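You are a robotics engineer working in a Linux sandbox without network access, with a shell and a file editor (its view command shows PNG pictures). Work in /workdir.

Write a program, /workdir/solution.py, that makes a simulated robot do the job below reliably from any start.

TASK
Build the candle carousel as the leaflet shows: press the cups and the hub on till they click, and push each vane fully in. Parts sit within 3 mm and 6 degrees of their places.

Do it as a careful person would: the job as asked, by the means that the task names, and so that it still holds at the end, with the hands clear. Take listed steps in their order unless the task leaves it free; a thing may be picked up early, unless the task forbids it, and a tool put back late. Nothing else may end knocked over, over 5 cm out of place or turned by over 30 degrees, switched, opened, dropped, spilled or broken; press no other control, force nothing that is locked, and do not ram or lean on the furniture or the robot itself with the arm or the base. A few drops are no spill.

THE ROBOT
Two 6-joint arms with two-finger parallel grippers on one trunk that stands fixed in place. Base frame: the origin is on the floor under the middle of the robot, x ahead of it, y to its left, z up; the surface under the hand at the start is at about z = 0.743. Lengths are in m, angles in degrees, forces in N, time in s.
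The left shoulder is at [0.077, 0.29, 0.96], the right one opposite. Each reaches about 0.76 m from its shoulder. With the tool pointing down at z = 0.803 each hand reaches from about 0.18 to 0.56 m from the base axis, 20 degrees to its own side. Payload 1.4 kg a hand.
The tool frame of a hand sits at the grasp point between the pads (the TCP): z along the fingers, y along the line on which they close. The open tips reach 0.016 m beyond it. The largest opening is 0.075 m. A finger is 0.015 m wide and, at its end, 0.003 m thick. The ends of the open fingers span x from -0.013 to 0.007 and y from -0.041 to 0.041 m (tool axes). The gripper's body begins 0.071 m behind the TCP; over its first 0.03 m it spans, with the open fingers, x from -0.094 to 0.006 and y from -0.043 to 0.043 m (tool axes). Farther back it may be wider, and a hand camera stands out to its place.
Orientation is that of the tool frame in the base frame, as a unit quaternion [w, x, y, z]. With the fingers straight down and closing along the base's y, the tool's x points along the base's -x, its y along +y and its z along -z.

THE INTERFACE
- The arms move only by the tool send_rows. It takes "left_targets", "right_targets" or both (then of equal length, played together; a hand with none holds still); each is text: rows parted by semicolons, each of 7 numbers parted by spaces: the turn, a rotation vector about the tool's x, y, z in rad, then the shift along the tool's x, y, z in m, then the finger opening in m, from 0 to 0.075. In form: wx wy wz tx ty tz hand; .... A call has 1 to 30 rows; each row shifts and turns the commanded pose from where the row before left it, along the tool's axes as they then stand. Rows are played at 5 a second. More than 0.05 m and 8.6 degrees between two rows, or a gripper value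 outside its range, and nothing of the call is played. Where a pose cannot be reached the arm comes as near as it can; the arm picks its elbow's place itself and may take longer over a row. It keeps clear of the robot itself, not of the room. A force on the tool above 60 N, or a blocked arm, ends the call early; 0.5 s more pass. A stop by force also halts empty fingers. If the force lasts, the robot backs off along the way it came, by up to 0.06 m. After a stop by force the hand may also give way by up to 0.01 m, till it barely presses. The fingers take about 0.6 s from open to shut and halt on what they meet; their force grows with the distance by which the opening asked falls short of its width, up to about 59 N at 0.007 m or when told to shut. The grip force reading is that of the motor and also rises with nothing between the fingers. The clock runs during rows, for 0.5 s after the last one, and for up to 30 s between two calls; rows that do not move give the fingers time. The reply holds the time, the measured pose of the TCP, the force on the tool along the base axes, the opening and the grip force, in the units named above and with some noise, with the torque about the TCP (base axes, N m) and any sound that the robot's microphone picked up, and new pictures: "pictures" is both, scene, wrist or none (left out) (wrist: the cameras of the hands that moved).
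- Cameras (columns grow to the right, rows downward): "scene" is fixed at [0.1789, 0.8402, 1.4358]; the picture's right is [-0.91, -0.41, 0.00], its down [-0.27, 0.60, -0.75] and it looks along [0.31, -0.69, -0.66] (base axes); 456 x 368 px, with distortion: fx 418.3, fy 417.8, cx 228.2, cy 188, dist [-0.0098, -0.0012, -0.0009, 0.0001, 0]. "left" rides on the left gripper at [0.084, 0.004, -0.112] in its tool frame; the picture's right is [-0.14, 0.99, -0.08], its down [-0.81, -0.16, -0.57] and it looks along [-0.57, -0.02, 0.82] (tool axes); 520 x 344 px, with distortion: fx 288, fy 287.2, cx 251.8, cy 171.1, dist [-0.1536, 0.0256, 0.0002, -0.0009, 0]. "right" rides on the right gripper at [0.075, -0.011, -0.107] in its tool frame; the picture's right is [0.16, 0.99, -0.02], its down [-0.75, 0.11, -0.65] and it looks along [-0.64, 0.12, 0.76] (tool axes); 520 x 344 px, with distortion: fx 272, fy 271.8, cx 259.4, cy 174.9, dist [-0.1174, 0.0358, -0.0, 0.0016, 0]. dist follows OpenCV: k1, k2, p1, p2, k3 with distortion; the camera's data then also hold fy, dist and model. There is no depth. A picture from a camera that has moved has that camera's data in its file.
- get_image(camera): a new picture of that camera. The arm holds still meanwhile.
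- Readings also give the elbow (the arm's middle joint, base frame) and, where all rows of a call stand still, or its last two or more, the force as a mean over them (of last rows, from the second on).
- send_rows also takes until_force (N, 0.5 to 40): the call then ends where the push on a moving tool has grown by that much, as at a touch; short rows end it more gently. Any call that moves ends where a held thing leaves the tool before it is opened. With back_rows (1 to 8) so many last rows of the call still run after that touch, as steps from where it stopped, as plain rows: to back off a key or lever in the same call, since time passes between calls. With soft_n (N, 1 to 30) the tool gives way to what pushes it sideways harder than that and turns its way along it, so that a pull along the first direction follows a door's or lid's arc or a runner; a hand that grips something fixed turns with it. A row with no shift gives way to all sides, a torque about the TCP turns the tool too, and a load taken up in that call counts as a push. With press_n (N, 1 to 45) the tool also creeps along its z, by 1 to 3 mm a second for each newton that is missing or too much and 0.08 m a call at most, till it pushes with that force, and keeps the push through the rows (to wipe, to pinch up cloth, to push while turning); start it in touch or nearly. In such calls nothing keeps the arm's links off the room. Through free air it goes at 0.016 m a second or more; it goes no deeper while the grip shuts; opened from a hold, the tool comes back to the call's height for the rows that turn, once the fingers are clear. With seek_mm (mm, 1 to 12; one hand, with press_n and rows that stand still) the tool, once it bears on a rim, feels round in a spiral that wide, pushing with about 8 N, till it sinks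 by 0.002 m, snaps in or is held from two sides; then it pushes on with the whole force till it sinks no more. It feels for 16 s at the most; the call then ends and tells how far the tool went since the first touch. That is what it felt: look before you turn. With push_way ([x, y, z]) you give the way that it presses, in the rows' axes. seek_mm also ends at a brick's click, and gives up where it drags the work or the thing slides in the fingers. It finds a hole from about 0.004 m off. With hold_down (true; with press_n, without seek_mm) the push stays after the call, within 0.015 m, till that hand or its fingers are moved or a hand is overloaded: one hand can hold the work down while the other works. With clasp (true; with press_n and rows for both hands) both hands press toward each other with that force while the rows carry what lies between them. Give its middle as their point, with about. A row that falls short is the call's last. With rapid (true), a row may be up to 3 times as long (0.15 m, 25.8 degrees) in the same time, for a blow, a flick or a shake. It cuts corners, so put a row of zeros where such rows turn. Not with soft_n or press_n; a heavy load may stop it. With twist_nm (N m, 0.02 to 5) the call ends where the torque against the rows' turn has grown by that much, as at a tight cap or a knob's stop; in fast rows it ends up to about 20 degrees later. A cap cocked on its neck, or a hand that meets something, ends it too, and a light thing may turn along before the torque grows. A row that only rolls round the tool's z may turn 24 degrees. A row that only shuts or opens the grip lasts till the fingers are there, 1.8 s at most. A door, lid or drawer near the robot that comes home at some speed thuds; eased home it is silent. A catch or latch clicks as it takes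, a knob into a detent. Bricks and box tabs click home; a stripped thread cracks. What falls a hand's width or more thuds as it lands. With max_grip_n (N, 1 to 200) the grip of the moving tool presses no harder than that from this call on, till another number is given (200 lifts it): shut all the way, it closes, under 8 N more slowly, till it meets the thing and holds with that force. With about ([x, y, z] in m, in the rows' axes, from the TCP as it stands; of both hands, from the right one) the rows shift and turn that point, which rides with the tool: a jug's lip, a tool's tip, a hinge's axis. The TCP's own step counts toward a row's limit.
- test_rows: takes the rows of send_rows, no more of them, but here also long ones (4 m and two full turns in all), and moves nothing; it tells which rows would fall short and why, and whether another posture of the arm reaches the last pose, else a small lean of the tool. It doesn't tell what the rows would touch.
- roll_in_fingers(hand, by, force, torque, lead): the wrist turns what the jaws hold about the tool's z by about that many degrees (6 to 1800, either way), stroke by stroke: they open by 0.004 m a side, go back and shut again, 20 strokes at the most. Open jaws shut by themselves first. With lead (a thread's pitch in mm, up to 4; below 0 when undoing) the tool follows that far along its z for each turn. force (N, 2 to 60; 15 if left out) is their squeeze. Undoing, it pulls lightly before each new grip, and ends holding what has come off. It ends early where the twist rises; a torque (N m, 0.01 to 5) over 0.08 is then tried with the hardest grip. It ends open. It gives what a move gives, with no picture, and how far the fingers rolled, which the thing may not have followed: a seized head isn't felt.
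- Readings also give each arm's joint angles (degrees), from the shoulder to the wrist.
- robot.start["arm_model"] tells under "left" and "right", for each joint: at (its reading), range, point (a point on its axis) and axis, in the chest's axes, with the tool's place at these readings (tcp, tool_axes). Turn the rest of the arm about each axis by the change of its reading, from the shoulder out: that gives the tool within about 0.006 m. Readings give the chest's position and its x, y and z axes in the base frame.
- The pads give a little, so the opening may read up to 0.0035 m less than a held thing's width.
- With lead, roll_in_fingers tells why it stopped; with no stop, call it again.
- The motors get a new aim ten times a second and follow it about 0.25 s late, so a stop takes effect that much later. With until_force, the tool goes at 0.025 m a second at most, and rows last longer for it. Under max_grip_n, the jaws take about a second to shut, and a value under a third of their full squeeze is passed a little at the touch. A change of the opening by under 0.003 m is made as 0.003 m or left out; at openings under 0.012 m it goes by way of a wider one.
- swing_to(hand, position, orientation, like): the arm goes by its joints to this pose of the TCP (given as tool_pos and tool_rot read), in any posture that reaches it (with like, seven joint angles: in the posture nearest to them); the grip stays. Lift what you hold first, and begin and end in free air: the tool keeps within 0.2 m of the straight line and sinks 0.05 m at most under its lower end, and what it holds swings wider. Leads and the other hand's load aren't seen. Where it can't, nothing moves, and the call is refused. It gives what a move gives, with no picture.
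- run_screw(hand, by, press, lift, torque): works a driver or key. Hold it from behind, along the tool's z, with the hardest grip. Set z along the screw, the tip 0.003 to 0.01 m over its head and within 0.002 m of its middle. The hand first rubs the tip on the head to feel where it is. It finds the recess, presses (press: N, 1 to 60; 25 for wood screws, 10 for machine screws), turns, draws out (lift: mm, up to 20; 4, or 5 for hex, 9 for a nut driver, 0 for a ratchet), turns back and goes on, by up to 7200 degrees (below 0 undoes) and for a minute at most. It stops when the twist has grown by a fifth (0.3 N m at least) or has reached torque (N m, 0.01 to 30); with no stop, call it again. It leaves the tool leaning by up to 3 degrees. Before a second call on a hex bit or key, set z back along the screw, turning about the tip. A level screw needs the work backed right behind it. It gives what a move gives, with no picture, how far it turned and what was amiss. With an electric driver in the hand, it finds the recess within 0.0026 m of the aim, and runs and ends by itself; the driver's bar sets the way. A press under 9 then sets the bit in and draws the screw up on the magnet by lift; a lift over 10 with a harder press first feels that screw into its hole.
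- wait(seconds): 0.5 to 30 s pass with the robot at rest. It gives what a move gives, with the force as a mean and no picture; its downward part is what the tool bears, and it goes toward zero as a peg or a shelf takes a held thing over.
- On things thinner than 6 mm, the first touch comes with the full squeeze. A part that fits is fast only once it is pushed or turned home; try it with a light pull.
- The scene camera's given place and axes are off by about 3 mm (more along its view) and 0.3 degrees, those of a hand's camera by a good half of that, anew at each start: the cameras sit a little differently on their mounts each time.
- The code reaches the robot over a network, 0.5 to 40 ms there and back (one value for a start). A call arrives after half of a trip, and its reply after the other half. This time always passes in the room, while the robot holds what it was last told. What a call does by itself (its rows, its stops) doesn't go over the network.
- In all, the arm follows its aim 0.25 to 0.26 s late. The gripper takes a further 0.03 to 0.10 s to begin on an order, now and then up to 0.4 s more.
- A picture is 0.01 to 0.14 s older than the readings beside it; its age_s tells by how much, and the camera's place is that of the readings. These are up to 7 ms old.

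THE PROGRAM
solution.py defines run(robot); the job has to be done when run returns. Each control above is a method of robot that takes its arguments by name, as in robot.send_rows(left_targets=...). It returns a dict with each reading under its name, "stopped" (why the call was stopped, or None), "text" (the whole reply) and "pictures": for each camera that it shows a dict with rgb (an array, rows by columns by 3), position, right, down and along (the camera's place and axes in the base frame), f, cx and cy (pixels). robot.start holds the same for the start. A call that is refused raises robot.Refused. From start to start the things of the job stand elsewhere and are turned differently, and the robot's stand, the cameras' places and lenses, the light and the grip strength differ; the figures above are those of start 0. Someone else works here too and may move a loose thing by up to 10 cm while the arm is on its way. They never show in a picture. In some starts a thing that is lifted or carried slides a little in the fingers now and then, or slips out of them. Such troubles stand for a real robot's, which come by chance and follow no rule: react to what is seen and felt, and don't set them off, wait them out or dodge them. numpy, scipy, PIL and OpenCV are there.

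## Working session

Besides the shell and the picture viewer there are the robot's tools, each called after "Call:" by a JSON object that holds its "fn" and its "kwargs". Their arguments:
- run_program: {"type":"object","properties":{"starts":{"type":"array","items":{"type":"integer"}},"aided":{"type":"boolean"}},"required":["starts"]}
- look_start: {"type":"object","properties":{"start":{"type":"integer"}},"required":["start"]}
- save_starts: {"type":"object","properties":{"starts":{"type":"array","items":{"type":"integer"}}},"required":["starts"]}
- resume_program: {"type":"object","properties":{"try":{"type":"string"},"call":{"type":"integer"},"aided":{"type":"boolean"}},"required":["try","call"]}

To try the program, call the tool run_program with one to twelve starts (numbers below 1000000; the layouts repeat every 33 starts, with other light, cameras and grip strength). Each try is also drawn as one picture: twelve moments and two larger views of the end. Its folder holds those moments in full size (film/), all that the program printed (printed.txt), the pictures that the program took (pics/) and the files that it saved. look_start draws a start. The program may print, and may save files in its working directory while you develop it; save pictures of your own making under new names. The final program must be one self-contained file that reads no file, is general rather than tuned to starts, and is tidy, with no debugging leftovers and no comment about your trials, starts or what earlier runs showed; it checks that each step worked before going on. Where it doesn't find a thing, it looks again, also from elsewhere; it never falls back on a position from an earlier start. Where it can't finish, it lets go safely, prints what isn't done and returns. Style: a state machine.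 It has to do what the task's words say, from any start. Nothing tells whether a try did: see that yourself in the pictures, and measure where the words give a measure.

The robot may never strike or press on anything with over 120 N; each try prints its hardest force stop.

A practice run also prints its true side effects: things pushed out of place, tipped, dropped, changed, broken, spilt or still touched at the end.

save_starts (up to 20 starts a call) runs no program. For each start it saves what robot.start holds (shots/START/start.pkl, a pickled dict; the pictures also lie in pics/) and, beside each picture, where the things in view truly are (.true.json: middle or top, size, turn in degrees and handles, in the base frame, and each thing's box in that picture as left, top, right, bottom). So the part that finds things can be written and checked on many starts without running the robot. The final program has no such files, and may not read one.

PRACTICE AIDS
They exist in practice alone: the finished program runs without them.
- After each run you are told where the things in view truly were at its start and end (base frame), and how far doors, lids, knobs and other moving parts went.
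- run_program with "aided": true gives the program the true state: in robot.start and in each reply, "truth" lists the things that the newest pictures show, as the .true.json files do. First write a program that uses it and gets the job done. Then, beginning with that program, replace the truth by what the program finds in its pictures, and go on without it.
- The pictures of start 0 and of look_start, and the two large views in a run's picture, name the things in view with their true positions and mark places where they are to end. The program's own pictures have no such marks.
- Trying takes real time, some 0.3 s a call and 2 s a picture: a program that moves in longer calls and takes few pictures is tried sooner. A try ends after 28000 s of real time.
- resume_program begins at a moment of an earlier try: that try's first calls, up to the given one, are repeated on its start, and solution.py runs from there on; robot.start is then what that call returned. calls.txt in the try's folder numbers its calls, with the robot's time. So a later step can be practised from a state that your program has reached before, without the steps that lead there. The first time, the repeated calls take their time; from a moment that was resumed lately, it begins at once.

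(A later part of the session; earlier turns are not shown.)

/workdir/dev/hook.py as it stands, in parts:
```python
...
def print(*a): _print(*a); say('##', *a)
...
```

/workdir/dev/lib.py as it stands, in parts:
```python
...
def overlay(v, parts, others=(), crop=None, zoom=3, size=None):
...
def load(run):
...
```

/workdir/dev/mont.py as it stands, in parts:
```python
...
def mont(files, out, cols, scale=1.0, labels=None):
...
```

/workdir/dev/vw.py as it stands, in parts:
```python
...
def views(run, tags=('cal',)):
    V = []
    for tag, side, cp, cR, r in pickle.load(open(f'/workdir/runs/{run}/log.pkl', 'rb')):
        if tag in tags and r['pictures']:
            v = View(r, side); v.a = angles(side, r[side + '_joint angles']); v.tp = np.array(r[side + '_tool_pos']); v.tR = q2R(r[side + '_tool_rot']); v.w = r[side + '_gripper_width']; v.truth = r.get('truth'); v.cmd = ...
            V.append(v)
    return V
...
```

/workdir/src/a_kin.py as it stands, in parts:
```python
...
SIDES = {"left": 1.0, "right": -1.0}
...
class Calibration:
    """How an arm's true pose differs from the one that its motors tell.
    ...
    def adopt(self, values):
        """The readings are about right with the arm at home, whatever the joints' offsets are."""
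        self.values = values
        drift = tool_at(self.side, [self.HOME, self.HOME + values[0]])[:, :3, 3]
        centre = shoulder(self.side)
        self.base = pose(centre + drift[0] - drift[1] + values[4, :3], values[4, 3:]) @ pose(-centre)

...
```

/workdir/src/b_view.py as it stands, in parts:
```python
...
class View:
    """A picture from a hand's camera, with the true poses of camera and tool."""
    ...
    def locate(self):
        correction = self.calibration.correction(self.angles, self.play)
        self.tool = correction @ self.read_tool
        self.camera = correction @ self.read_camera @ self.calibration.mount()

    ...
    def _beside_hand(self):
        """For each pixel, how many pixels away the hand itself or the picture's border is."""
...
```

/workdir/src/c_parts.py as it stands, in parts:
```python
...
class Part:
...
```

```bash
cd /workdir; head -120 runs/035_start41/dev.txt | cut -c1-220; ls runs/035_start41 | head -30; cat dev/lib.py dev/mont.py dev/ed.py dev/pl.py
```

```text
  survey t105 c88 
choose t105 c88 JOB slide right foot [439.6  45.6 731. ] -> [400.  10. 731.] turn -0 pitch 29 cost 0.0
      fit confirm [28] foot 0.75 [-2.4  0.4 -0.2] [ 0.   0.  -0.2]
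      fit likeness [28] foot 0.75 [ 0.1 -0.1 -0. ] [-0.1 -0.1 -0.1]
      fit confirm [28, 29] foot 0.74 [ 0.2 -0.4  0. ] [ 0.  0. -0.]
      fit likeness [29] foot 0.71 [ 0.3 -0.3  0.1] [-0.  -0.2  0. ]
      fit confirm [28, 29, 30] foot 0.74 [ 0.  -0.1 -0.1] [0. 0. 0.]
      fit likeness [30] foot 0.75 [ 0.2 -0.2  0. ] [ 0.  -0.2  0.1]
  approach t137 c102 miss [ 0.   0.4 -0.2]
  grasp t138 c103 width 5.2 of 5.3
  slide t143 c107 
  release t146 c109 
      turn foot -3.0
      fit confirm [31, 32] foot 0.75 [ 2.   4.1 -0.3] [0.  0.  1.7]
      fit likeness [32] foot 0.70 [ 0.8  0.8 -0.2] [ 0.3 -0.1  0.1]
  review t156 c114 
choose t156 c114 JOB carry right cup [ 386.7 -135.6  730.1] -> [327.4 -32.4 748.2] pitch 29 cost 0.0
      fit confirm [33] cup 0.59 [ 1.9  1.1 -2.1] [0. 0. 0.]
      fit likeness [33] cup 0.65 [ 0.6  0.5 -0.6] [ 1.  -1.2  0. ]
      fit confirm [33, 34] cup 0.57 [-1.6 -0.6  1.4] [0. 0. 0.]
      fit likeness [34] cup 0.57 [-0.6 -0.2  1. ] [ 0.9 -1.2 -0. ]
      fit confirm [33, 34, 35] cup 0.57 [-1.  -0.4  1. ] [0. 0. 0.]
      fit likeness [35] cup 0.59 [-0.3  0.1  0.5] [ 1.1 -1.2 -0.1]
  approach t172 c128 miss [-0.2  0.1  0.1]
  grasp t174 c129 width 22.3 of 22.5
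      fit check_hold [36] cup 0.63 [-1.4  0.5  1.1] [-2.   3.7 -0.1]
      fit check_hold [36] cup 0.53 [0.1 1.5 0.3] [0.4 0.6 0.6]
      fit check_hold [36] cup 0.63 [-1.7  0.3 19. ] [-2.5  3.9 -0. ]
      fit check_hold [36] cup 0.16 [2.2 2.8 3.5] [-1.9  3.1  0. ]
  lift t178 c133 hold [-0.7  1.  -0.8] [-0.   4.2  0.1]
  carry t181 c134 
      fit check_hold [37, 38] cup 0.60 [ 0.8 -1.3  0.1] [-1.1 -0.7 -0. ]
      fit check_hold [37, 38] cup 0.59 [ 0.8 -1.5  0.1] [-1.3 -0.8 -0.1]
      fit check_hold [37, 38] cup 0.56 [ 0.6 -1.1 17.8] [-1.4 -0.8  0.5]
      fit check_hold [37, 38] cup 0.18 [1.5 3.5 4.2] [ 0.2 -1.9  0. ]
      fit sight [37, 38] foot 0.08 [-1.6 -0.8  0.2] [0.  0.  3.1]
## Setback in 'sight': the foot is not where it was
  recover t190 c141 
      fit check_hold [39] cup 0.57 [-0.6 -0.1  0.7] [-0.9  0.8  0.5]
      fit check_hold [39] cup 0.55 [-0.7  4.8 -1.2] [7.1 0.5 0. ]
      fit check_hold [39] cup 0.57 [-0.7  0.5 18.1] [-0.8  1.   0.3]
      fit check_hold [39] cup 0.15 [-1.7  1.3  6.1] [-1.5  0.9 -0.1]
  lift t194 c145 hold [-0.5  0.8 -1.8] [-0.4  6.3 -0.2]
  carry t200 c147 
      fit check_hold [40, 41] cup 0.60 [ 1.   0.7 -0.2] [ 1.  -1.1  0.3]
      fit check_hold [40, 41] cup 0.59 [ 1.   0.8 -0.2] [ 1.1 -1.   0.1]
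      fit check_hold [40, 41] cup 0.59 [ 0.9  0.8 17.7] [ 1.  -0.8 -0.1]
      fit check_hold [40, 41] cup 0.14 [-0.5  5.6  5.6] [ 4.4  0.2 -0.1]
      fit sight [40, 41] foot 0.06 [-1.4 -3.1  0.3] [0.  0.  0.2]
## Setback in 'sight': the foot is not where it was
  recover t209 c154 
      fit check_hold [42] cup 0.55 [-1.   0.7 -0.4] [ 0.2  1.3 -0.3]
      fit check_hold [42] cup 0.53 [-1.4  4.4 -3.4] [-1.5  1.1 -0.1]
      fit check_hold [42] cup 0.50 [-1.7  6.2 13.3] [-0.9  1.7 -0.1]
      fit check_hold [42] cup 0.16 [-4.1  1.3  6.2] [-1.3  5.2 -0.3]
  lift t213 c158 hold [-1.   0.7 -0.7] [-0.5  5.  -0.2]
  carry t220 c160 
      fit check_hold [43, 44] cup 0.50 [-0.8  4.6 -2.8] [ 3.5 -0.2  0.4]
      fit check_hold [43, 44] cup 0.48 [-0.5  3.3 -2.6] [-1.4 -1.3 -0.3]
      fit check_hold [43, 44] cup 0.36 [-1.5 10.2  9.4] [-0.7  0.2 -0.1]
      fit check_hold [43, 44] cup 0.14 [ 2.8 -6.6 -1.6] [-0.4  1.   0. ]
      fit sight [43, 44] foot 0.07 [ 0.2 -1.4  0.3] [0.  0.  0.4]
## Setback in 'sight': the foot is not where it was
  recover t228 c167 
      fit check_hold [45] cup 0.51 [ 0.5 -1.9  2. ] [ 4.  -0.7 -0.1]
      fit check_hold [45] cup 0.52 [ 0.5 -2.7  2.7] [ 4.9 -0.7 -0.7]
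      fit check_hold [45] cup 0.42 [-0.1  2.1 15.3] [-4.9  0.  -0. ]
      fit check_hold [45] cup 0.17 [-0.4  4.3  4.8] [-1.9  1.1 -0. ]
  lift t232 c171 hold [-0.5  1.4  0.1] [ 0.6 -2.4 -1.3]
  carry t239 c173 
      fit check_hold [46, 47] cup 0.57 [ 0.2 -0.   0.3] [-0.6  2.1  0.1]
      fit check_hold [46, 47] cup 0.57 [0.2 0.  0.3] [-0.8  2.2  0.1]
      fit check_hold [46, 47] cup 0.23 [ 4.5 11.3  8.4] [14.7 -5.7 -0. ]
      fit check_hold [46, 47] cup 0.13 [0.3 1.8 4.6] [-2.   2.  -0.2]
      fit sight [46, 47] foot 0.03 [ 0.4 -0.8 -0.8] [0.  0.  0.1]
## Setback in 'sight': the foot is not where it was
  recover t249 c180 
      fit check_hold [48] cup 0.58 [-0.4  0.1 -1.2] [-0.7  0.7  0.1]
      fit check_hold [48] cup 0.59 [-0.3  0.4 -1.7] [-1.   0.7  0. ]
      fit check_hold [48] cup 0.45 [ 5.5 10.3  9.5] [ 0.2 -1.1 -0.2]
      fit check_hold [48] cup 0.18 [2.2 4.  1.5] [ 5.9 -3.1 -0. ]
  lift t253 c184 hold [-0.9  0.8  1.3] [-1.2  0.  -0.5]
  carry t263 c186 
      fit check_hold [49] cup 0.64 [-2.5 -0.4  1.5] [-0.7  3.6 -0.1]
      fit check_hold [49] cup 0.65 [-3.  -0.5  1.9] [-0.7  3.8 -0.2]
      fit check_hold [49] cup 0.41 [ 6.3 -1.  15.3] [-1.1 -3.2 -0. ]
      fit check_hold [49] cup 0.17 [ 2.1 -0.5  3.7] [-0.5  3.2 -0.1]
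  set_down t268 c192 
  release t272 c194 
      turn cup 0.0
      fit confirm [50, 51] cup 0.59 [2.9 0.7 0. ] [0. 0. 0.]
      fit likeness [51] cup 0.61 [ 0.1  0.4 -0.5] [ 0.9 -0.2 -0. ]
  review t279 c199 
choose t279 c199 JOB carry right cup [ 472.9 -309.3  731. ] -> [328.  -43.2 748.1] pitch 29 cost 0.1
      fit confirm [52] cup 0.60 [ 3.6 -0.4 -1.9] [0. 0. 0.]
      fit likeness [52] cup 0.63 [ 0.7  0.2 -0.5] [ 0.7 -1.6 -0. ]
      fit confirm [52, 53] cup 0.57 [-1.3  0.1  0.7] [0. 0. 0.]
      fit likeness [53] cup 0.55 [-0.5  0.   0.8] [ 0.  -1.3 -0.1]
      fit confirm [52, 53, 54] cup 0.57 [-0.7  0.1  0.7] [0. 0. 0.]
      fit likeness [54] cup 0.60 [0.1 0.2 0.5] [ 0.  -1.9 -0. ]
  approach t289 c209 miss [ 0.8 -0.3 -0.1]
  grasp t291 c210 width 21.7 of 22.5
      fit check_hold [55] cup 0.66 [-1.   0.6  1. ] [ 0.4  4.5 -0.2]
      fit check_hold [55] cup 0.66 [-1.4  0.6  1.2] [ 0.4  4.9 -0. ]
      fit check_hold [55] cup 0.66 [-1.2  0.5 18.8] [ 0.3  4.9 -0. ]
      fit check_hold [55] cup 0.16 [3.7 0.2 2.6] [-0.6  3.7  0.1]
  lift t295 c214 hold [-1.4  0.7 -0.1] [-0.2  4.3  0.1]
  carry t299 c215 
      fit check_hold [56, 57] cup 0.57 [ 0.6  1.8 -0.1] [3.2 0.4 0.5]
      fit check_hold [56, 57] cup 0.56 [ 0.7  2.6 -0.3] [ 4.5 -0.1  0.4]
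      fit check_hold [56, 57] cup 0.23 [ 1.6 15.9  8.2] [20.9 -2.9  0.3]
      fit check_hold [56, 57] cup 0.14 [0.1 5.8 5.8] [ 4.2  0.1 -0.1]
      fit sight [56, 57] foot 0.05 [-1.  -1.7 -0.8] [ 0.  0. -0.]
## Setback in 'sight': the foot is not where it was
  recover t308 c222 
      fit check_hold [58] cup 0.60 [-0.4  0.7 -0.2] [ 2.4 -0.7  0.1]
      fit check_hold [58] cup 0.59 [-0.4  0.7 -0.1] [ 2.6 -0.8  0.1]
      fit check_hold [58] cup 0.39 [ 1.9 13.3 12.8] [ 5.8 -1.4 -0. ]
      fit check_hold [58] cup 0.11 [ 1.3  0.5 -6. ] [ 3.6 -0.1 -0.1]
  lift t312 c226 hold [-1.6  0.6  0.5] [-1.1 -1.2 -0.1]
calls.txt
dev.txt
film
film.png
pics
printed.txt
solution.py
state_114.pkl
state_199.pkl
state_278.pkl
state_296.pkl
state_88.pkl
views.pkl
import glob, pickle, sys, time, json
for f in sorted(glob.glob('/workdir/src/*.py')): exec(compile(open(f).read(), f, 'exec'))
from mont import mont
np.set_printoptions(precision=2, suppress=True, linewidth=200)
class FakeArm: pass
def read_tool(r, side):
    q = r[side + '_tool_rot']; return pose(r[side + '_tool_pos'], Rotation.from_quat(q[1:] + q[:1]).as_rotvec())
def old_views(run, cals, tags=('cal',)):
    V = []; prev = {s: np.zeros(6) for s in SIDES}
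    for tag, side, cp, cR, r in pickle.load(open(f'/workdir/runs/{run}/log.pkl', 'rb')):
        if side is None or side + '_tool_pos' not in r: continue
        a = FakeArm(); a.read_tool = read_tool(r, side); a.angles = posture_for(side, a.read_tool)[0]; a.play = np.clip((a.angles - prev[side]) / 0.005, -1, 1); prev[side] = a.angles
        if tag in tags and r['pictures']:
            a.width = r[side + '_gripper_width']; a.calibration = cals[side]
            v = View(r['pictures'][side], a); v.truth = r.get('truth'); v.side = side; V.append(v)
    return V
def truth(s): return json.load(open(f'/workdir/shots/{s}/pics/000_scene.true.json'))['things']
def plane_image(v, origin, right, up, x0, x1, y0, y1, res, grid=None):
    X, Y = np.meshgrid(np.arange(x0, x1, res), np.arange(y1, y0, -res))
    uv = v.project(origin + X[..., None] * right + Y[..., None] * up).astype(np.float32)
    im = cv2.remap(v.rgb, uv, None, cv2.INTER_CUBIC)[..., ::-1].copy()
    if grid:
        for x in np.arange(np.ceil(x0 / grid), x1 / grid):
            for y in np.arange(np.ceil(y0 / grid), y1 / grid):
                cv2.circle(im, (int(round((x * grid - x0) / res)), int(round((y1 - y * grid) / res))), 2 if x == 0 or y == 0 else 1, (255, 255, 0) if (x % 2 == 0 and y % 2 == 0) else (255, 0, 0), -1)
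    return im
def overlay(v, parts, others=(), crop=None, zoom=3, size=None):
    im = cv2.resize(v.rgb[..., ::-1], None, fx=zoom, fy=zoom, interpolation=cv2.INTER_CUBIC); allp = []
    for p in parts:
        px = outline_of(p, v, [*parts, *others])[1]; allp.append(px)
        for q in (px + 0.5) * zoom - 0.5: cv2.circle(im, tuple(np.round(q * 16).astype(int)), 14, (255, 255, 0), -1, cv2.LINE_AA, 4)
    if crop and len(allp[0]):
        a = np.maximum(allp[0].min(0) - crop, 0).astype(int) * zoom; b = (allp[0].max(0) + crop).astype(int) * zoom; im = im[a[1]:b[1], a[0]:b[0]]
    if size: s = min(size[0] / im.shape[1], size[1] / im.shape[0]); im = cv2.resize(im, None, fx=s, fy=s, interpolation=cv2.INTER_AREA if s < 1 else cv2.INTER_CUBIC)
    return im[::-1, ::-1].copy()
def load_cals(s):
    cal = pickle.load(open('/workdir/tmp/cal2.pkl', 'rb')); cals = {k: Calibration(k) for k in SIDES}
    for k in SIDES: cals[k].adopt(cal[s][k])
    return cals
def load(run):
    D = pickle.load(open(f'/workdir/runs/{run}/dev.pkl', 'rb')); cals = {k: Calibration(k) for k in SIDES}
    for k in SIDES: cals[k].adopt(D['cals'][k])
    class Lazy(dict):
        def __len__(s): return len(D['views'])
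        def __missing__(s, i):
            v = View.__new__(View); v.__dict__.update(D['views'][i]); v.calibration = cals[v.side]
            v.colour = np.sqrt(cv2.GaussianBlur(v.rgb.astype(np.float32) ** 2, (0, 0), 0.7)); v.locate(); v.free = v._beside_hand(); s[i] = v; return v
    D['calibrations'] = cals
    return Lazy(), D
class FakeRobot:
    class Refused(Exception): pass
    def __init__(self, s):
        self.start = pickle.load(open(f'/workdir/shots/{s}/start.pkl', 'rb')); self.T = {k: read_tool(self.start, k) for k in SIDES}; self.w = {k: .075 for k in SIDES}; self.rows = 0
    def reply(self):
        r = dict(self.start)
        for k, T in self.T.items():
            x, y, z, w = Rotation.from_matrix(T[:3, :3]).as_quat(); r[k + '_tool_pos'] = list(T[:3, 3]); r[k + '_tool_rot'] = [w, x, y, z]; r[k + '_gripper_width'] = self.w[k]
        return r
    def swing_to(self, **k): return self.reply()
    def send_rows(self, **a):
        for k in SIDES:
            for row in a.get(k + '_targets', '').split(';'):
                if row: v = np.array(row.split(), float); self.T[k] = self.T[k] @ pose(v[3:6], v[:3]); self.w[k] = v[6]; self.rows += 1
        return self.reply()
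def fake_bench(s):
    S = pickle.load(open(f'/workdir/tmp/scene{s}.pkl', 'rb')); B = Bench(FakeRobot(s))
    for A in B.arms: A.calibration.adopt(S['cals'][A.side])
    B.parts = [Part(*p) for p in S['parts']]; B.table = B.parts[0].place[2]; B.scale = B.parts[0].scale
    for A in B.arms: B.rest(A)
    return B
def scene(run):
    s = int(run.split('start')[1]); V, D = load(run); S = pickle.load(open(f'/workdir/tmp/scene{s}.pkl', 'rb'))
    for k in SIDES: D['calibrations'][k].adopt(S['cals'][k])
    return [V[i] for i in range(min(len(V), 28))], [Part(*p) for p in S['parts']], S
import sys, cv2, numpy as np
def mont(files, out, cols, scale=1.0, labels=None):
    ims=[cv2.imread(f) if isinstance(f,str) else f for f in files]
    ims=[cv2.resize(i,None,fx=scale,fy=scale,interpolation=cv2.INTER_CUBIC if scale>1 else cv2.INTER_AREA) for i in ims]
    h=max(i.shape[0] for i in ims); w=max(i.shape[1] for i in ims)
    rows=(len(ims)+cols-1)//cols
    M=np.zeros((rows*h,cols*w,3),np.uint8)
    for k,i in enumerate(ims):
        r,c=divmod(k,cols); M[r*h:r*h+i.shape[0],c*w:c*w+i.shape[1]]=i
        t=labels[k] if labels else (files[k][-28:] if isinstance(files[k],str) else str(k))
        cv2.putText(M,t,(c*w+3,r*h+12),0,0.42,(0,0,0),3);cv2.putText(M,t,(c*w+3,r*h+12),0,0.42,(0,255,255),1)
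    cv2.imwrite(out,M)
if __name__=='__main__':
    mont(sys.argv[4:],sys.argv[1],int(sys.argv[2]),float(sys.argv[3]))
def sub(f,a,b):
    f='/workdir/src/'+[n for n in __import__('os').listdir('/workdir/src') if n.startswith(f+'_')][0]
    s=open(f).read(); assert s.count(a)==1,(f,a,s.count(a)); open(f,'w').write(s.replace(a,b))
def cut(f,a,b,new):
    """replace from the start of a up to (not including) b; b=None: to the end"""
    f='/workdir/src/'+[n for n in __import__('os').listdir('/workdir/src') if n.startswith(f+'_')][0]
    s=open(f).read(); assert s.count(a)==1,(f,a,s.count(a)); i=s.index(a); j=len(s) if b is None else s.index(b,i+1); open(f,'w').write(s[:i]+new+s[j:])
from lib import *
def bench_of(s):
    S = pickle.load(open(f'/workdir/tmp/scene{s}.pkl', 'rb')); B = Bench(FakeRobot(s%33))
    for A in B.arms: A.calibration.adopt(S['cals'][A.side])
    B.parts = [Part(*p) for p in S['parts']]; B.table = B.parts[0].place[2]; B.scale = B.parts[0].scale; B.map_surroundings(S['marks'])
    return B
def pitch(T): return np.arccos(-T[2,2])/DEG
if __name__=='__main__':
  for s in map(int,sys.argv[1:]):
    B=bench_of(s); P=Planner(B); t=time.time(); out=[]
    for n in range(70):
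        if not B.undone(): break
        j=P.next_job(next(iter(B.undone())))
        if j is None: out.append('STUCK %s'%[p.place[:2] for p in B.loose(next(iter(B.undone())))]); break
        tag=j.arm.side[0].upper()+j.part.kind[:3]+'%d'%round(pitch(j.grip.tool))
        if j.manner=='carry':
            c,_,sp=seating(B.space(j.arm,[j.part],True),j.goal,[j.grip]); j.part.pose=j.goal.pose@sp
            if j.goal.base: j.part.seat=j.goal; j.goal.part=j.part
            out.append(('' if j.goal.base else '>')+tag+(':%.1f'%c if c>1 else ''))
        else:
            D=j.goal@inverse(j.part.pose); out.append('[%s %s%d]'%(tag,'r' if j.grip.width<0 else '',round(length(j.goal[:3,3]-j.part.place)*1000+rotvec_of(D)[2]/DEG))); j.part.pose=j.goal
    print(s,P.site,'n',n,'%ds'%(time.time()-t),' '.join(out),flush=True)
```

```bash
cd /workdir; ls runs/035_start41/pics | head -12; ls runs/035_start41/pics | wc -l; cat >> dev/lib.py <<'EOF'
class Run:
    """Views of a run made with dev/hook.py: R[i] is a View with .parts as believed before it was taken."""
    def __init__(s, run):
        s.dir = f'/workdir/runs/{run}'; s.meta = []; f = open(s.dir + '/views.pkl', 'rb')
        while True:
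            try: s.meta.append(pickle.load(f))
            except EOFError: break
        s.files = sorted(glob.glob(s.dir + '/pics/*.png'), key=lambda p: int(p.split('/')[-1].split('_')[0]))
        st = sorted(glob.glob(s.dir + '/state_*.pkl'), key=lambda p: int(p.split('_')[-1][:-4])); s.S = pickle.load(open(st[0], 'rb')) if st else None
        s.cals = {k: Calibration(k) for k in SIDES}
        if st:
            for k in SIDES: s.cals[k].adopt(s.S['cals'][k])
        s.cache = {}
    def __len__(s): return len(s.meta)
    def __getitem__(s, i):
        if isinstance(i, slice): return [s[k] for k in range(*i.indices(len(s)))]
        if i not in s.cache:
            v = View.__new__(View); v.__dict__.update(s.meta[i]); v.calibration = s.cals[v.side]
            v.rgb = cv2.imdecode(v.png, 1) if hasattr(v, 'png') else cv2.imread(s.files[i + len(s.files) - len(s.meta)])[..., ::-1].copy()
            v.colour = np.sqrt(cv2.GaussianBlur(v.rgb.astype(np.float32) ** 2, (0, 0), 0.7))
            if i < 28: v.locate()
            v.free = v._beside_hand(); s.cache[i] = v
        return s.cache[i]
    def parts(s, i): return parts_of(s.meta[i]['parts'])
def parts_of(snap):
    P = [Part(*p[:3]) for p in snap]
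    for p, q in zip(P, snap):
        if q[3]: p.seat = P[q[3][0]].seats[q[3][1]]; p.seat.part = p
    return P
EOF
cat > dev/show.py <<'EOF'
from lib import *
# show.py RUN out cols zoom [o] i j k ...   (o: overlay the parts as believed at the next view)
R=Run(sys.argv[1]); a=sys.argv[5:]; o=a[0]=='o'; ids=[int(x) for x in a[o:]]; z=float(sys.argv[4])
ims=[cv2.resize(overlay(R[i],R.parts(min(i+1,len(R)-1)),zoom=2),None,fx=z/2,fy=z/2,interpolation=cv2.INTER_AREA) if o else cv2.resize(R[i].rgb[::-1,::-1,::-1].copy(),None,fx=z,fy=z,interpolation=cv2.INTER_CUBIC) for i in ids]
mont(ims,sys.argv[2],int(sys.argv[3]),1,['%d %s'%(i,R[i].side) for i in ids])
EOF
cd dev; OMP_NUM_THREADS=1 python -c "
from lib import *
R=Run('035_start41'); print(len(R),len(R.files)); R=Run('035_start44'); print(len(R),len(R.files)); print(R.files[:5],R.files[-3:])"
```

```text
000_left.json
000_left.png
000_right.json
000_right.png
000_scene.json
000_scene.png
007_left.json
007_left.png
010_left.json
010_left.png
014_left.json
014_left.png
166
80 83
373 376
['/workdir/runs/035_start44/pics/000_scene.png', '/workdir/runs/035_start44/pics/000_left.png', '/workdir/runs/035_start44/pics/000_right.png', '/workdir/runs/035_start44/pics/007_left.png', '/workdir/runs/035_start44/pics/010_left.png'] ['/workdir/runs/035_start44/pics/1667_right.png', '/workdir/runs/035_start44/pics/1672_left.png', '/workdir/runs/035_start44/pics/1674_right.png']
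```

```bash
cd /workdir/dev; OMP_NUM_THREADS=1 python show.py 035_start41 /workdir/tmp/a.png 3 1 o 31 32 33 34 35 36 37 38 39
```

```text
(no output)
```

View /workdir/tmp/a.png

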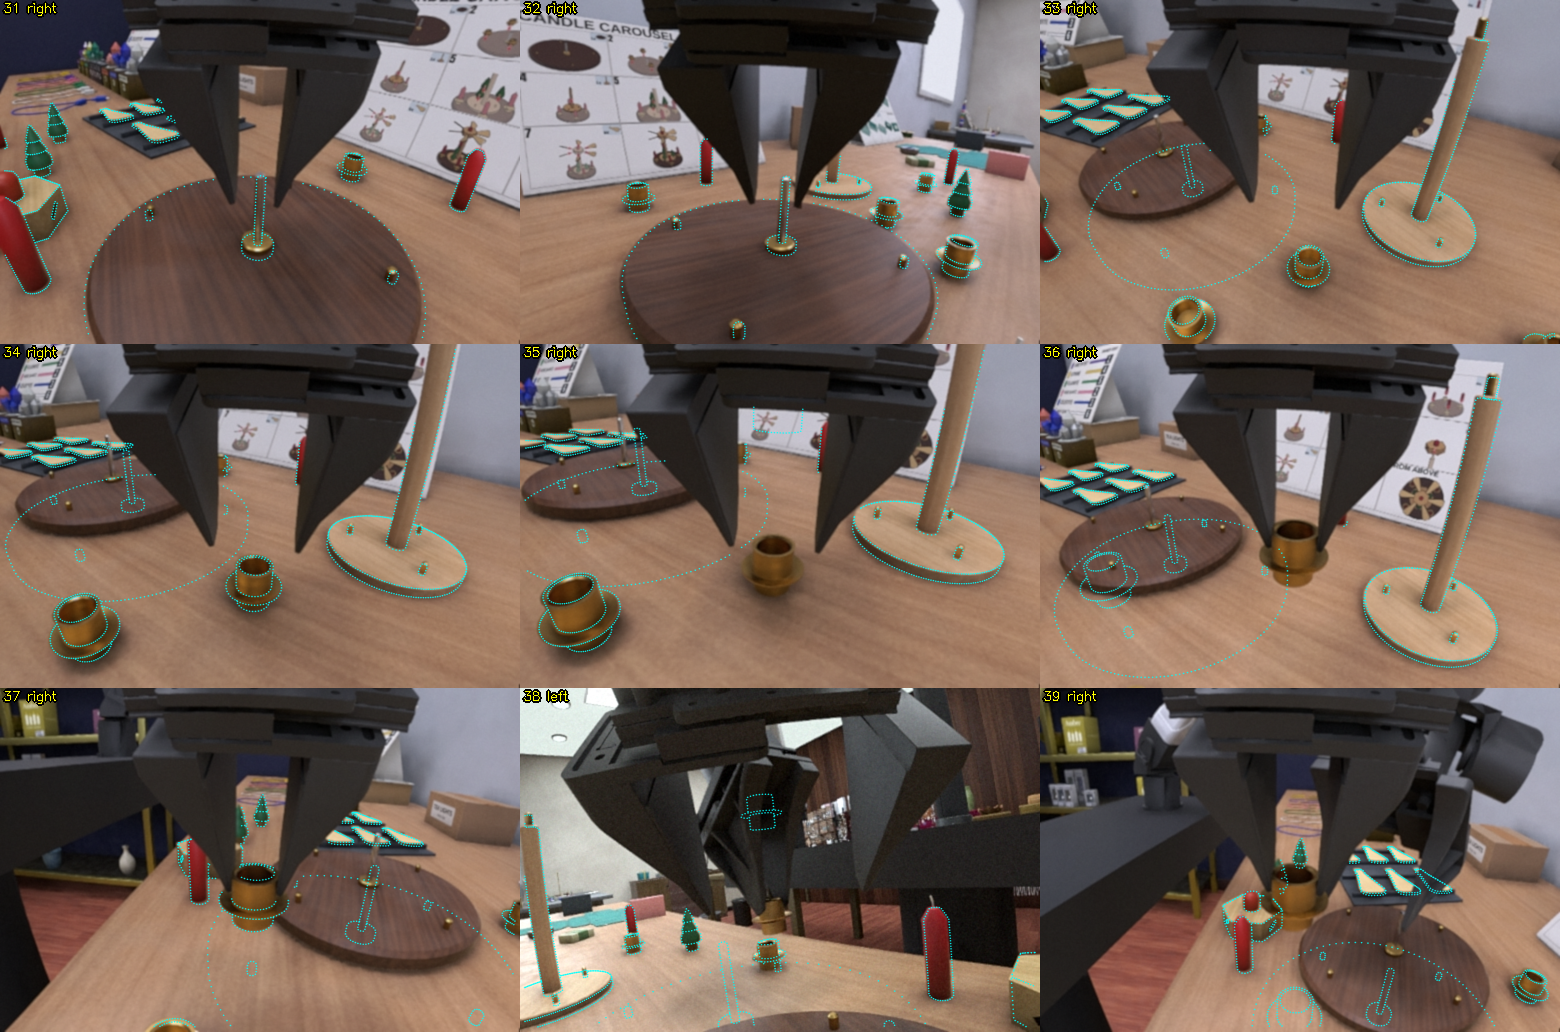

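```bash
cd /workdir; grep -v "fit \|seen " runs/035_start44/dev.txt | cut -c1-150 | sed 's/  */ /g' | awk 'NR<=215' | tr '\n' '|' | sed 's/|choose/\nchoose/g'
```

```text
 survey t103 c88 
choose t103 c88 JOB slide left foot [482.1 -18.4 742.9] -> [430. -80. 742.9] turn -0 pitch 29 cost 0.0| approach t140 c103 miss [-0.9 -0.3 -0.3]| grasp t142 c104 width 5.3 of 5.3| slide t147 c108 | release t151 c110 | turn foot 7.0| review t156 c115 
choose t156 c115 JOB carry right cup [ 360.6 -222.6 740.5] -> [ 380.4 -141.9 760.1] pitch 29 cost 0.0| approach t173 c126 miss [ 0.3 0.3 -0.2]| grasp t174 c127 width 22.1 of 22.6| lift t178 c131 hold [ 1.1 0.6 -0.8] [0. 0.7 0.4]| carry t180 c132 | sight t187 c137 rel [ 0. -1.7 37.8] [-2.1 0.6 0.1]| align t196 c151 rel [0.3 0.4 9.5] [ 0.3 -0.1 -0. ]| insert t200 c156 rel [ 0.9 -0.5 4. ] [ 0.1 -0.3 -0.2]| push 5 0.0 left 3.8 [0.5 0.5 3.2]| push 5 0.1 left 3.8 [ 1.7 -0.1 4. ]| push 5 0.0 left 3.7 [0.9 1.8 2.9]| push 5 0.0 left 3.6 [-1. -0.1 3.9]| push 5 0.1 left 3.5 [ 1.2 -0.3 3.1]| push 5 0.0 left 3.6 [0.1 0.1 4.6]| push 12 0.0 left 2.5 [0.6 1.6 7. ]| push 12 0.3 left 1.1 [2.3 2.1 7.6]| push 12 0.0 left 1.2 [0.4 1.4 8. ]| push 20 0.0 left -1.0 [ 1.5 2.2 12.7]| !! 217.9 {'heard': 'snap'}| push 20 0.3 left -3.9 [ 2. 0.5 12.7]| push 20 0.0 left -4.1 [ 1. 1.3 13.4]| press t221 c170 rel [-0. 0.1 -1.1] [-0. -0. 0.3]| release t225 c172 |## A cup is fitted.| inspect t226 c176 
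choose t226 c176 JOB carry right cup [ 510.2 -199.1 741.3] -> [363.9 -16.5 761.5] pitch 21 cost 0.1| approach t242 c188 miss [-0.3 -0.4 -0. ]| grasp t243 c189 width 22.4 of 22.6| lift t247 c193 hold [ 0.4 0.5 -1.2] [-0.6 -0.3 0.1]| carry t252 c194 | sight t259 c199 rel [-0.4 -1.7 41.8] [ 0.7 -2. -0.1]| align t268 c214 rel [-0. -0.3 10. ] [-0. 0.1 -0.2]| insert t271 c217 rel [0.9 0.5 7.3] [ 0.2 -0.1 -0.2]| push 5 0.0 left 6.5 [0.6 1.3 2.8]| push 5 0.1 left 6.2 [0.2 0.7 3.7]| push 5 0.0 left 6.0 [-0.1 0.2 3.5]| push 5 0.0 left 5.8 [0. 0.3 3.8]| push 5 0.1 left 6.0 [0.9 0.7 3.3]| push 5 0.0 left 5.6 [0.6 0.9 2.6]| push 12 0.0 left 4.3 [1.1 1.7 9.3]| push 12 0.3 left 3.7 [-0.6 -0.9 8.5]| push 12 0.0 left 3.4 [-0.5 -0.1 9.7]| push 20 0.0 left 1.0 [ 0.3 0.8 15.3]| !! 288.4 {'heard': 'snap'}| push 20 0.3 left -2.1 [ 0.7 0.3 16.4]| push 20 0.0 left -2.3 [ 0.6 0.6 14.7]| press t291 c231 rel [-1.1 0.8 0.7] [0.1 0.1 0.4]| release t295 c233 |## A cup is fitted.| inspect t296 c237 
choose t296 c237 JOB carry right cup [ 365.8 -497. 739.7] -> [ 500.7 -126.9 759.2] pitch 21 cost 0.1| approach t314 c249 miss [-0.1 -0.6 0.2]| grasp t316 c250 width 22.4 of 22.6| lift t319 c254 hold [ 0.6 0.7 -1.9] [0.2 3.4 0.1]| carry t324 c255 | sight t331 c260 rel [-2. 0.5 38.4] [-1. -3.4 0.2]| align t346 c285 rel [ 0.1 -0.1 9.8] [ 0. -0. 0.1]| insert t349 c288 rel [ 0.3 -0.1 6.9] [-0.2 -0. -0. ]| push 5 0.0 left 4.2 [-0.4 -0.5 3.9]| push 5 0.1 left 4.1 [4.1 2.9 3.3]| push 5 0.0 left 3.8 [ 0.3 -0.2 3.8]| push 5 0.0 left 3.8 [ 1. -0.2 3.9]| push 5 0.1 left 3.4 [-3.3 -1. 4.6]| push 5 0.0 left 3.5 [-2. -0.5 2.9]| push 12 0.0 left 1.0 [0.8 0.1 9.4]| push 12 0.3 left -0.1 [ 1.1 0.6 11. ]| push 12 0.0 left 0.0 [-0.9 -0.8 9.5]| !! 363.7 {'heard': 'snap'}| push 20 0.0 left -5.7 [-1.3 -1.2 15.8]| press t366 c300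 rel [-0.3 -0.1 -1.4] [-0.1 0.2 -0. ]| release t369 c302 |## A cup is fitted.| inspect t371 c306 
choose t371 c306 JOB carry right cup [ 332.6 -436.6 740.2] -> [487.2 -2.8 759.8] pitch 13 cost 0.2| approach t388 c317 miss [-0.1 0.1 -0.4]| grasp t389 c318 width 22.7 of 22.6| lift t393 c322 hold [ 0.8 0.5 -1.4] [-0.5 -2.8 0.1]| carry t400 c323 | sight t408 c328 rel [-3. -2.4 38.8] [-4.6 -0.1 -0.2]| align t420 c347 rel [ 0.8 -0.1 9. ] [ 0.1 -0.2 0. ]| insert t424 c351 rel [ 0.3 -0.3 6.7] [ 0. -0.1 -0.2]| push 5 0.0 left 5.4 [-0.9 -0.2 3.7]| push 5 0.1 left 4.4 [-7.6 -5.5 4. ]| push 5 0.0 left 4.7 [-2.4 -2.1 4.7]| push 5 0.0 left 4.8 [-1.3 -1.2 4.1]| push 5 0.1 left 4.9 [6.7 3. 5.7]| push 5 0.0 left 4.4 [-1.6 -0.3 2.9]| push 12 0.0 left 1.9 [-1.8 -0.9 9.9]| push 12 0.3 left 1.8 [ 3. 2.1 11.2]| push 12 0.0 left 1.5 [-0.5 0.6 10.8]| push 20 0.0 left -2.4 [ 0.2 0.8 16. ]| !! 441.9 {'heard': 'snap'}| push 20 0.3 left -4.5 [ 3.1 1.2 18.4]| push 20 0.0 left -4.7 [-3. -1.2 17.8]| press t445 c365 rel [-0.2 -0.1 0.2] [-0.5 -0.2 0.2]| release t449 c367 |## A cup is fitted.| inspect t450 c371 
choose t450 c371 JOB carry left candle [302.5 -60.5 740. ] -> [ 377.3 -141.7 774.5] pitch 29 cost 0.0| approach t470 c384 miss [ 0.2 -0.3 0.4]| grasp t472 c385 width 16.5 of 17.7| lift t475 c389 hold [-0.4 0.4 -1.1] [ 0.2 1.3 -0.1]| carry t478 c390 | sight t484 c395 rel [-2.7 1.7 46.9] [-0.2 -0.7 0.1]| align t492 c408 rel [-0.2 0.4 16.7] [-0.1 -0.1 -0.1]| insert t498 c414 rel [ 0.2 -0.2 0.6] [-0.1 0. -0.1]| push 4 0.0 left -1.0 [ 2.5 -3.1 3.3]| press t501 c417 rel [ 0.2 -0.4 -0.5] [-0.2 -0. -0.1]| release t504 c419 |## A candle is fitted.| inspect t506 c423 
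choose t506 c423 JOB carry left candle [ 303.2 -258.3 739.7] -> [487.1 -3.2 774.5] pitch 37 cost 0.1| approach t521 c435 miss [ 0.3 -0.8 -0.2]| grasp t523 c436 width 16.5 of 17.7| lift t527 c440 hold [0.9 0.4 0.3] [-0.1 -0.8 -0.1]| carry t531 c441 | sight t537 c446 rel [-1.8 1.4 46.9] [-0.3 -0. 0.1]| align t551 c468 rel [-0.8 -0.3 16. ] [-0. 0.1 -0.2]| insert t555 c472 rel [ 0.2 -0.6 11.9] [-0.2 -0.2 -0.1]| push 4 0.0 left 4.6 [ 3.1 -2.5 1.1]| push 4 0.1 left 0.1 [ 1.3 -0.6 2.5]| push 4 0.0 left 0.4 [ 1.7 -1.2 3.5]| press t561 c477 rel [-2. 1.3 0.7] [ 0.3 0.4 -0.1]| release t565 c479 |## A candle is fitted.| inspect t567 c483 
choose t567 c483 JOB carry right candle [ 290.3 -428.1 738.7] -> [ 501.5 -127.3 774.5] pitch 29 cost 0.1| approach t584 c495 miss [ 0.6 -0.5 -0.4]| grasp t585 c496 width 16.8 of 17.7| lift t589 c500 hold [-0.6 0.4 -0.1] [ 0.2 0.2 -0.1]| carry t594 c501 | sight t601 c506 rel [-3.6 0.6 47. ] [-0.3 0.3 0.1]| align t608 c519 rel [-0.1 -0. 16.4] [ 0. -0.1 0. ]| insert t614 c525 rel [0.7 0.1 0.6] [ 0. -0.2 0. ]| push 4 0.0 left -0.2 [-1.1 -0.6 3.3]| press t617 c528 rel [-0. 0.2 0.6] [-0.1 -0.1 -0. ]| release t621 c530 |## A candle is fitted.| inspect t622 c534 
choose t622 c534 JOB carry left candle [321.4 365.1 741.2] -> [362.9 -17.6 774.5] pitch 29 cost 0.1| approach t638 c545 miss [-0.7 -0.1 -0. ]| grasp t640 c546 width 16.5 of 17.7| lift t644 c550 hold [-0.3 0.5 0.4] [-0.4 -0.2 0. ]| carry t648 c551 | sight t655 c556 rel [-1.8 -0.3 46.3] [0.6 0.3 0.3]| align t663 c570 rel [ 0.4 -0.2 17.2] [-0.1 -0.1 -0.1]| insert t669 c576 rel [0.1 0.2 0.3] [ 0.1 0.1 -0.1]| push 4 0.0 left -0.1 [ 1.3 -0.6 2.4]| press t672 c579 rel [0.3 0. 0.3] [ 0.1 0.1 -0.1]| release t676 c581 |## A candle is fitted.| inspect t677 c585 
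choose t677 c585 JOB carry right spindle [ 576.7 -377.3 741.9] -> [432.2 -72.5 766.6] pitch 29 cost 0.0| approach t700 c599 miss [-0.4 0.1 -0.6]| grasp t702 c600 width 16.5 of 17.7| lift t706 c604 hold [ 0.1 0.3 -0.9] [ 0. -0. 0.3]| carry t710 c605 | sight t717 c610 rel [-4. -2.9 78.8] [-0.6 0.8 1.7]| align t729 c629 rel [-0.6 -0.4 50.4] [-0. 0.1 -0.1]| insert t739 c638 rel [-0.9 0.2 17.8] [ 0.1 0.1 -0.1]| push 4 0.0 left 11.5 [1.1 1.2 0.3]| push 4 0.1 left 2.1 [ 1.8 0.9 -0.9]| push 4 0.0 left 2.0 [ 1.2 0.7 -0.3]| press t746 c643 rel [-3.4 -2. 1.8] [-0.7 0.9 0.2]| release t750 c645 |## A spindle is fitted.| inspect t751 c649 
choose t751 c649 JOB carry left fir [452.4 416.3 743.5] -> [393.3 -53.9 773.8] pitch 45 cost 0.2| approach t778 c663 miss [-0.3 0.2 -0.1]| grasp t779 c664 width 26.6 of 28.5| lift t783 c668 hold [0.5 0.2 0.9] [-0.2 2.4 0.4]| carry t790 c669 | turn spindle 2.0| sight t796 c674 rel [ 0.4 2.9 38.9] [ 0.7 0.2 -2. ]| align t810 c698 rel [-0.2 -0. 10.8] [-0.2 -0. -0.2]| insert t812 c700 rel [ 1.1 -1.3 10.5] [-0.4 -0.3 -0.2]| push 4 0.0 left 10.1 [ 0.3 -1.3 2.6]| push 4 0.1 left 10.1 [ 1.4 -2. 3.6]| push 4 0.0 left 10.0 [ 0.4 -0.3 3.5]| push 7 0.0 left 9.4 [ 1.1 -1.5 6.4]| push 7 0.1 left 9.4 [ 1.8 -0.3 6.8]| push 7 0.0 left 9.5 [ 1.5 -1.3 6.4]| press t823 c708 rel [ 1.2 -0.2 10.8] [-0.1 -0.2 -0. ]|## The fir did not go home; trying again.| back_out t826 c709 | turn spindle -0.0| sight t836 c715 rel [-2.3 0.8 35.6] [-4.2 -1.4 0.8]| align t851 c738 rel [-0.1 0.5 9.9] [0. 0.2 0.1]| insert t854 c741 rel [ 2.5 -2.2 9.3] [-0.7 -0.5 -0. ]| push 4 0.0 left 8.7 [-0.1 0.2 3. ]| push 4 0.1 left 8.3 [1.4 0.5 3. ]| push 4 0.0 left 8.6 [ 1.3 -1.2 3.6]| push 7 0.0 left 8.0 [ 1.9 -1. 5.1]| push 7 0.1 left 8.0 [ 2.5 -1.7 5.7]| push 7 0.0 left 8.1 [0.3 0.5 5.6]| press t865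 c749 rel [ 1.4 -1. 9.3] [-0.2 -0.4 -0. ]|## The fir did not go home; trying again.| back_out t867 c750 | turn spindle 3.0| sight t875 c755 rel [ 3.4 -3.5 41.2] [ 1.5 -0.2 0.5]| align t884 c770 rel [-0.1 0. 10.4] [-0.1 -0. 0. ]| insert t888 c775 rel [ 0.4 -0.2 1. ] [-0. -0. 0.]| push 4 0.0 left 0.5 [ 0. -0.2 3.3]| press t891 c778 rel [ 0.3 -0. 1. ] [-0.1 -0.1 0. ]| release t895 c780 |## A fir is fitted.| inspect t897 c784 |
```

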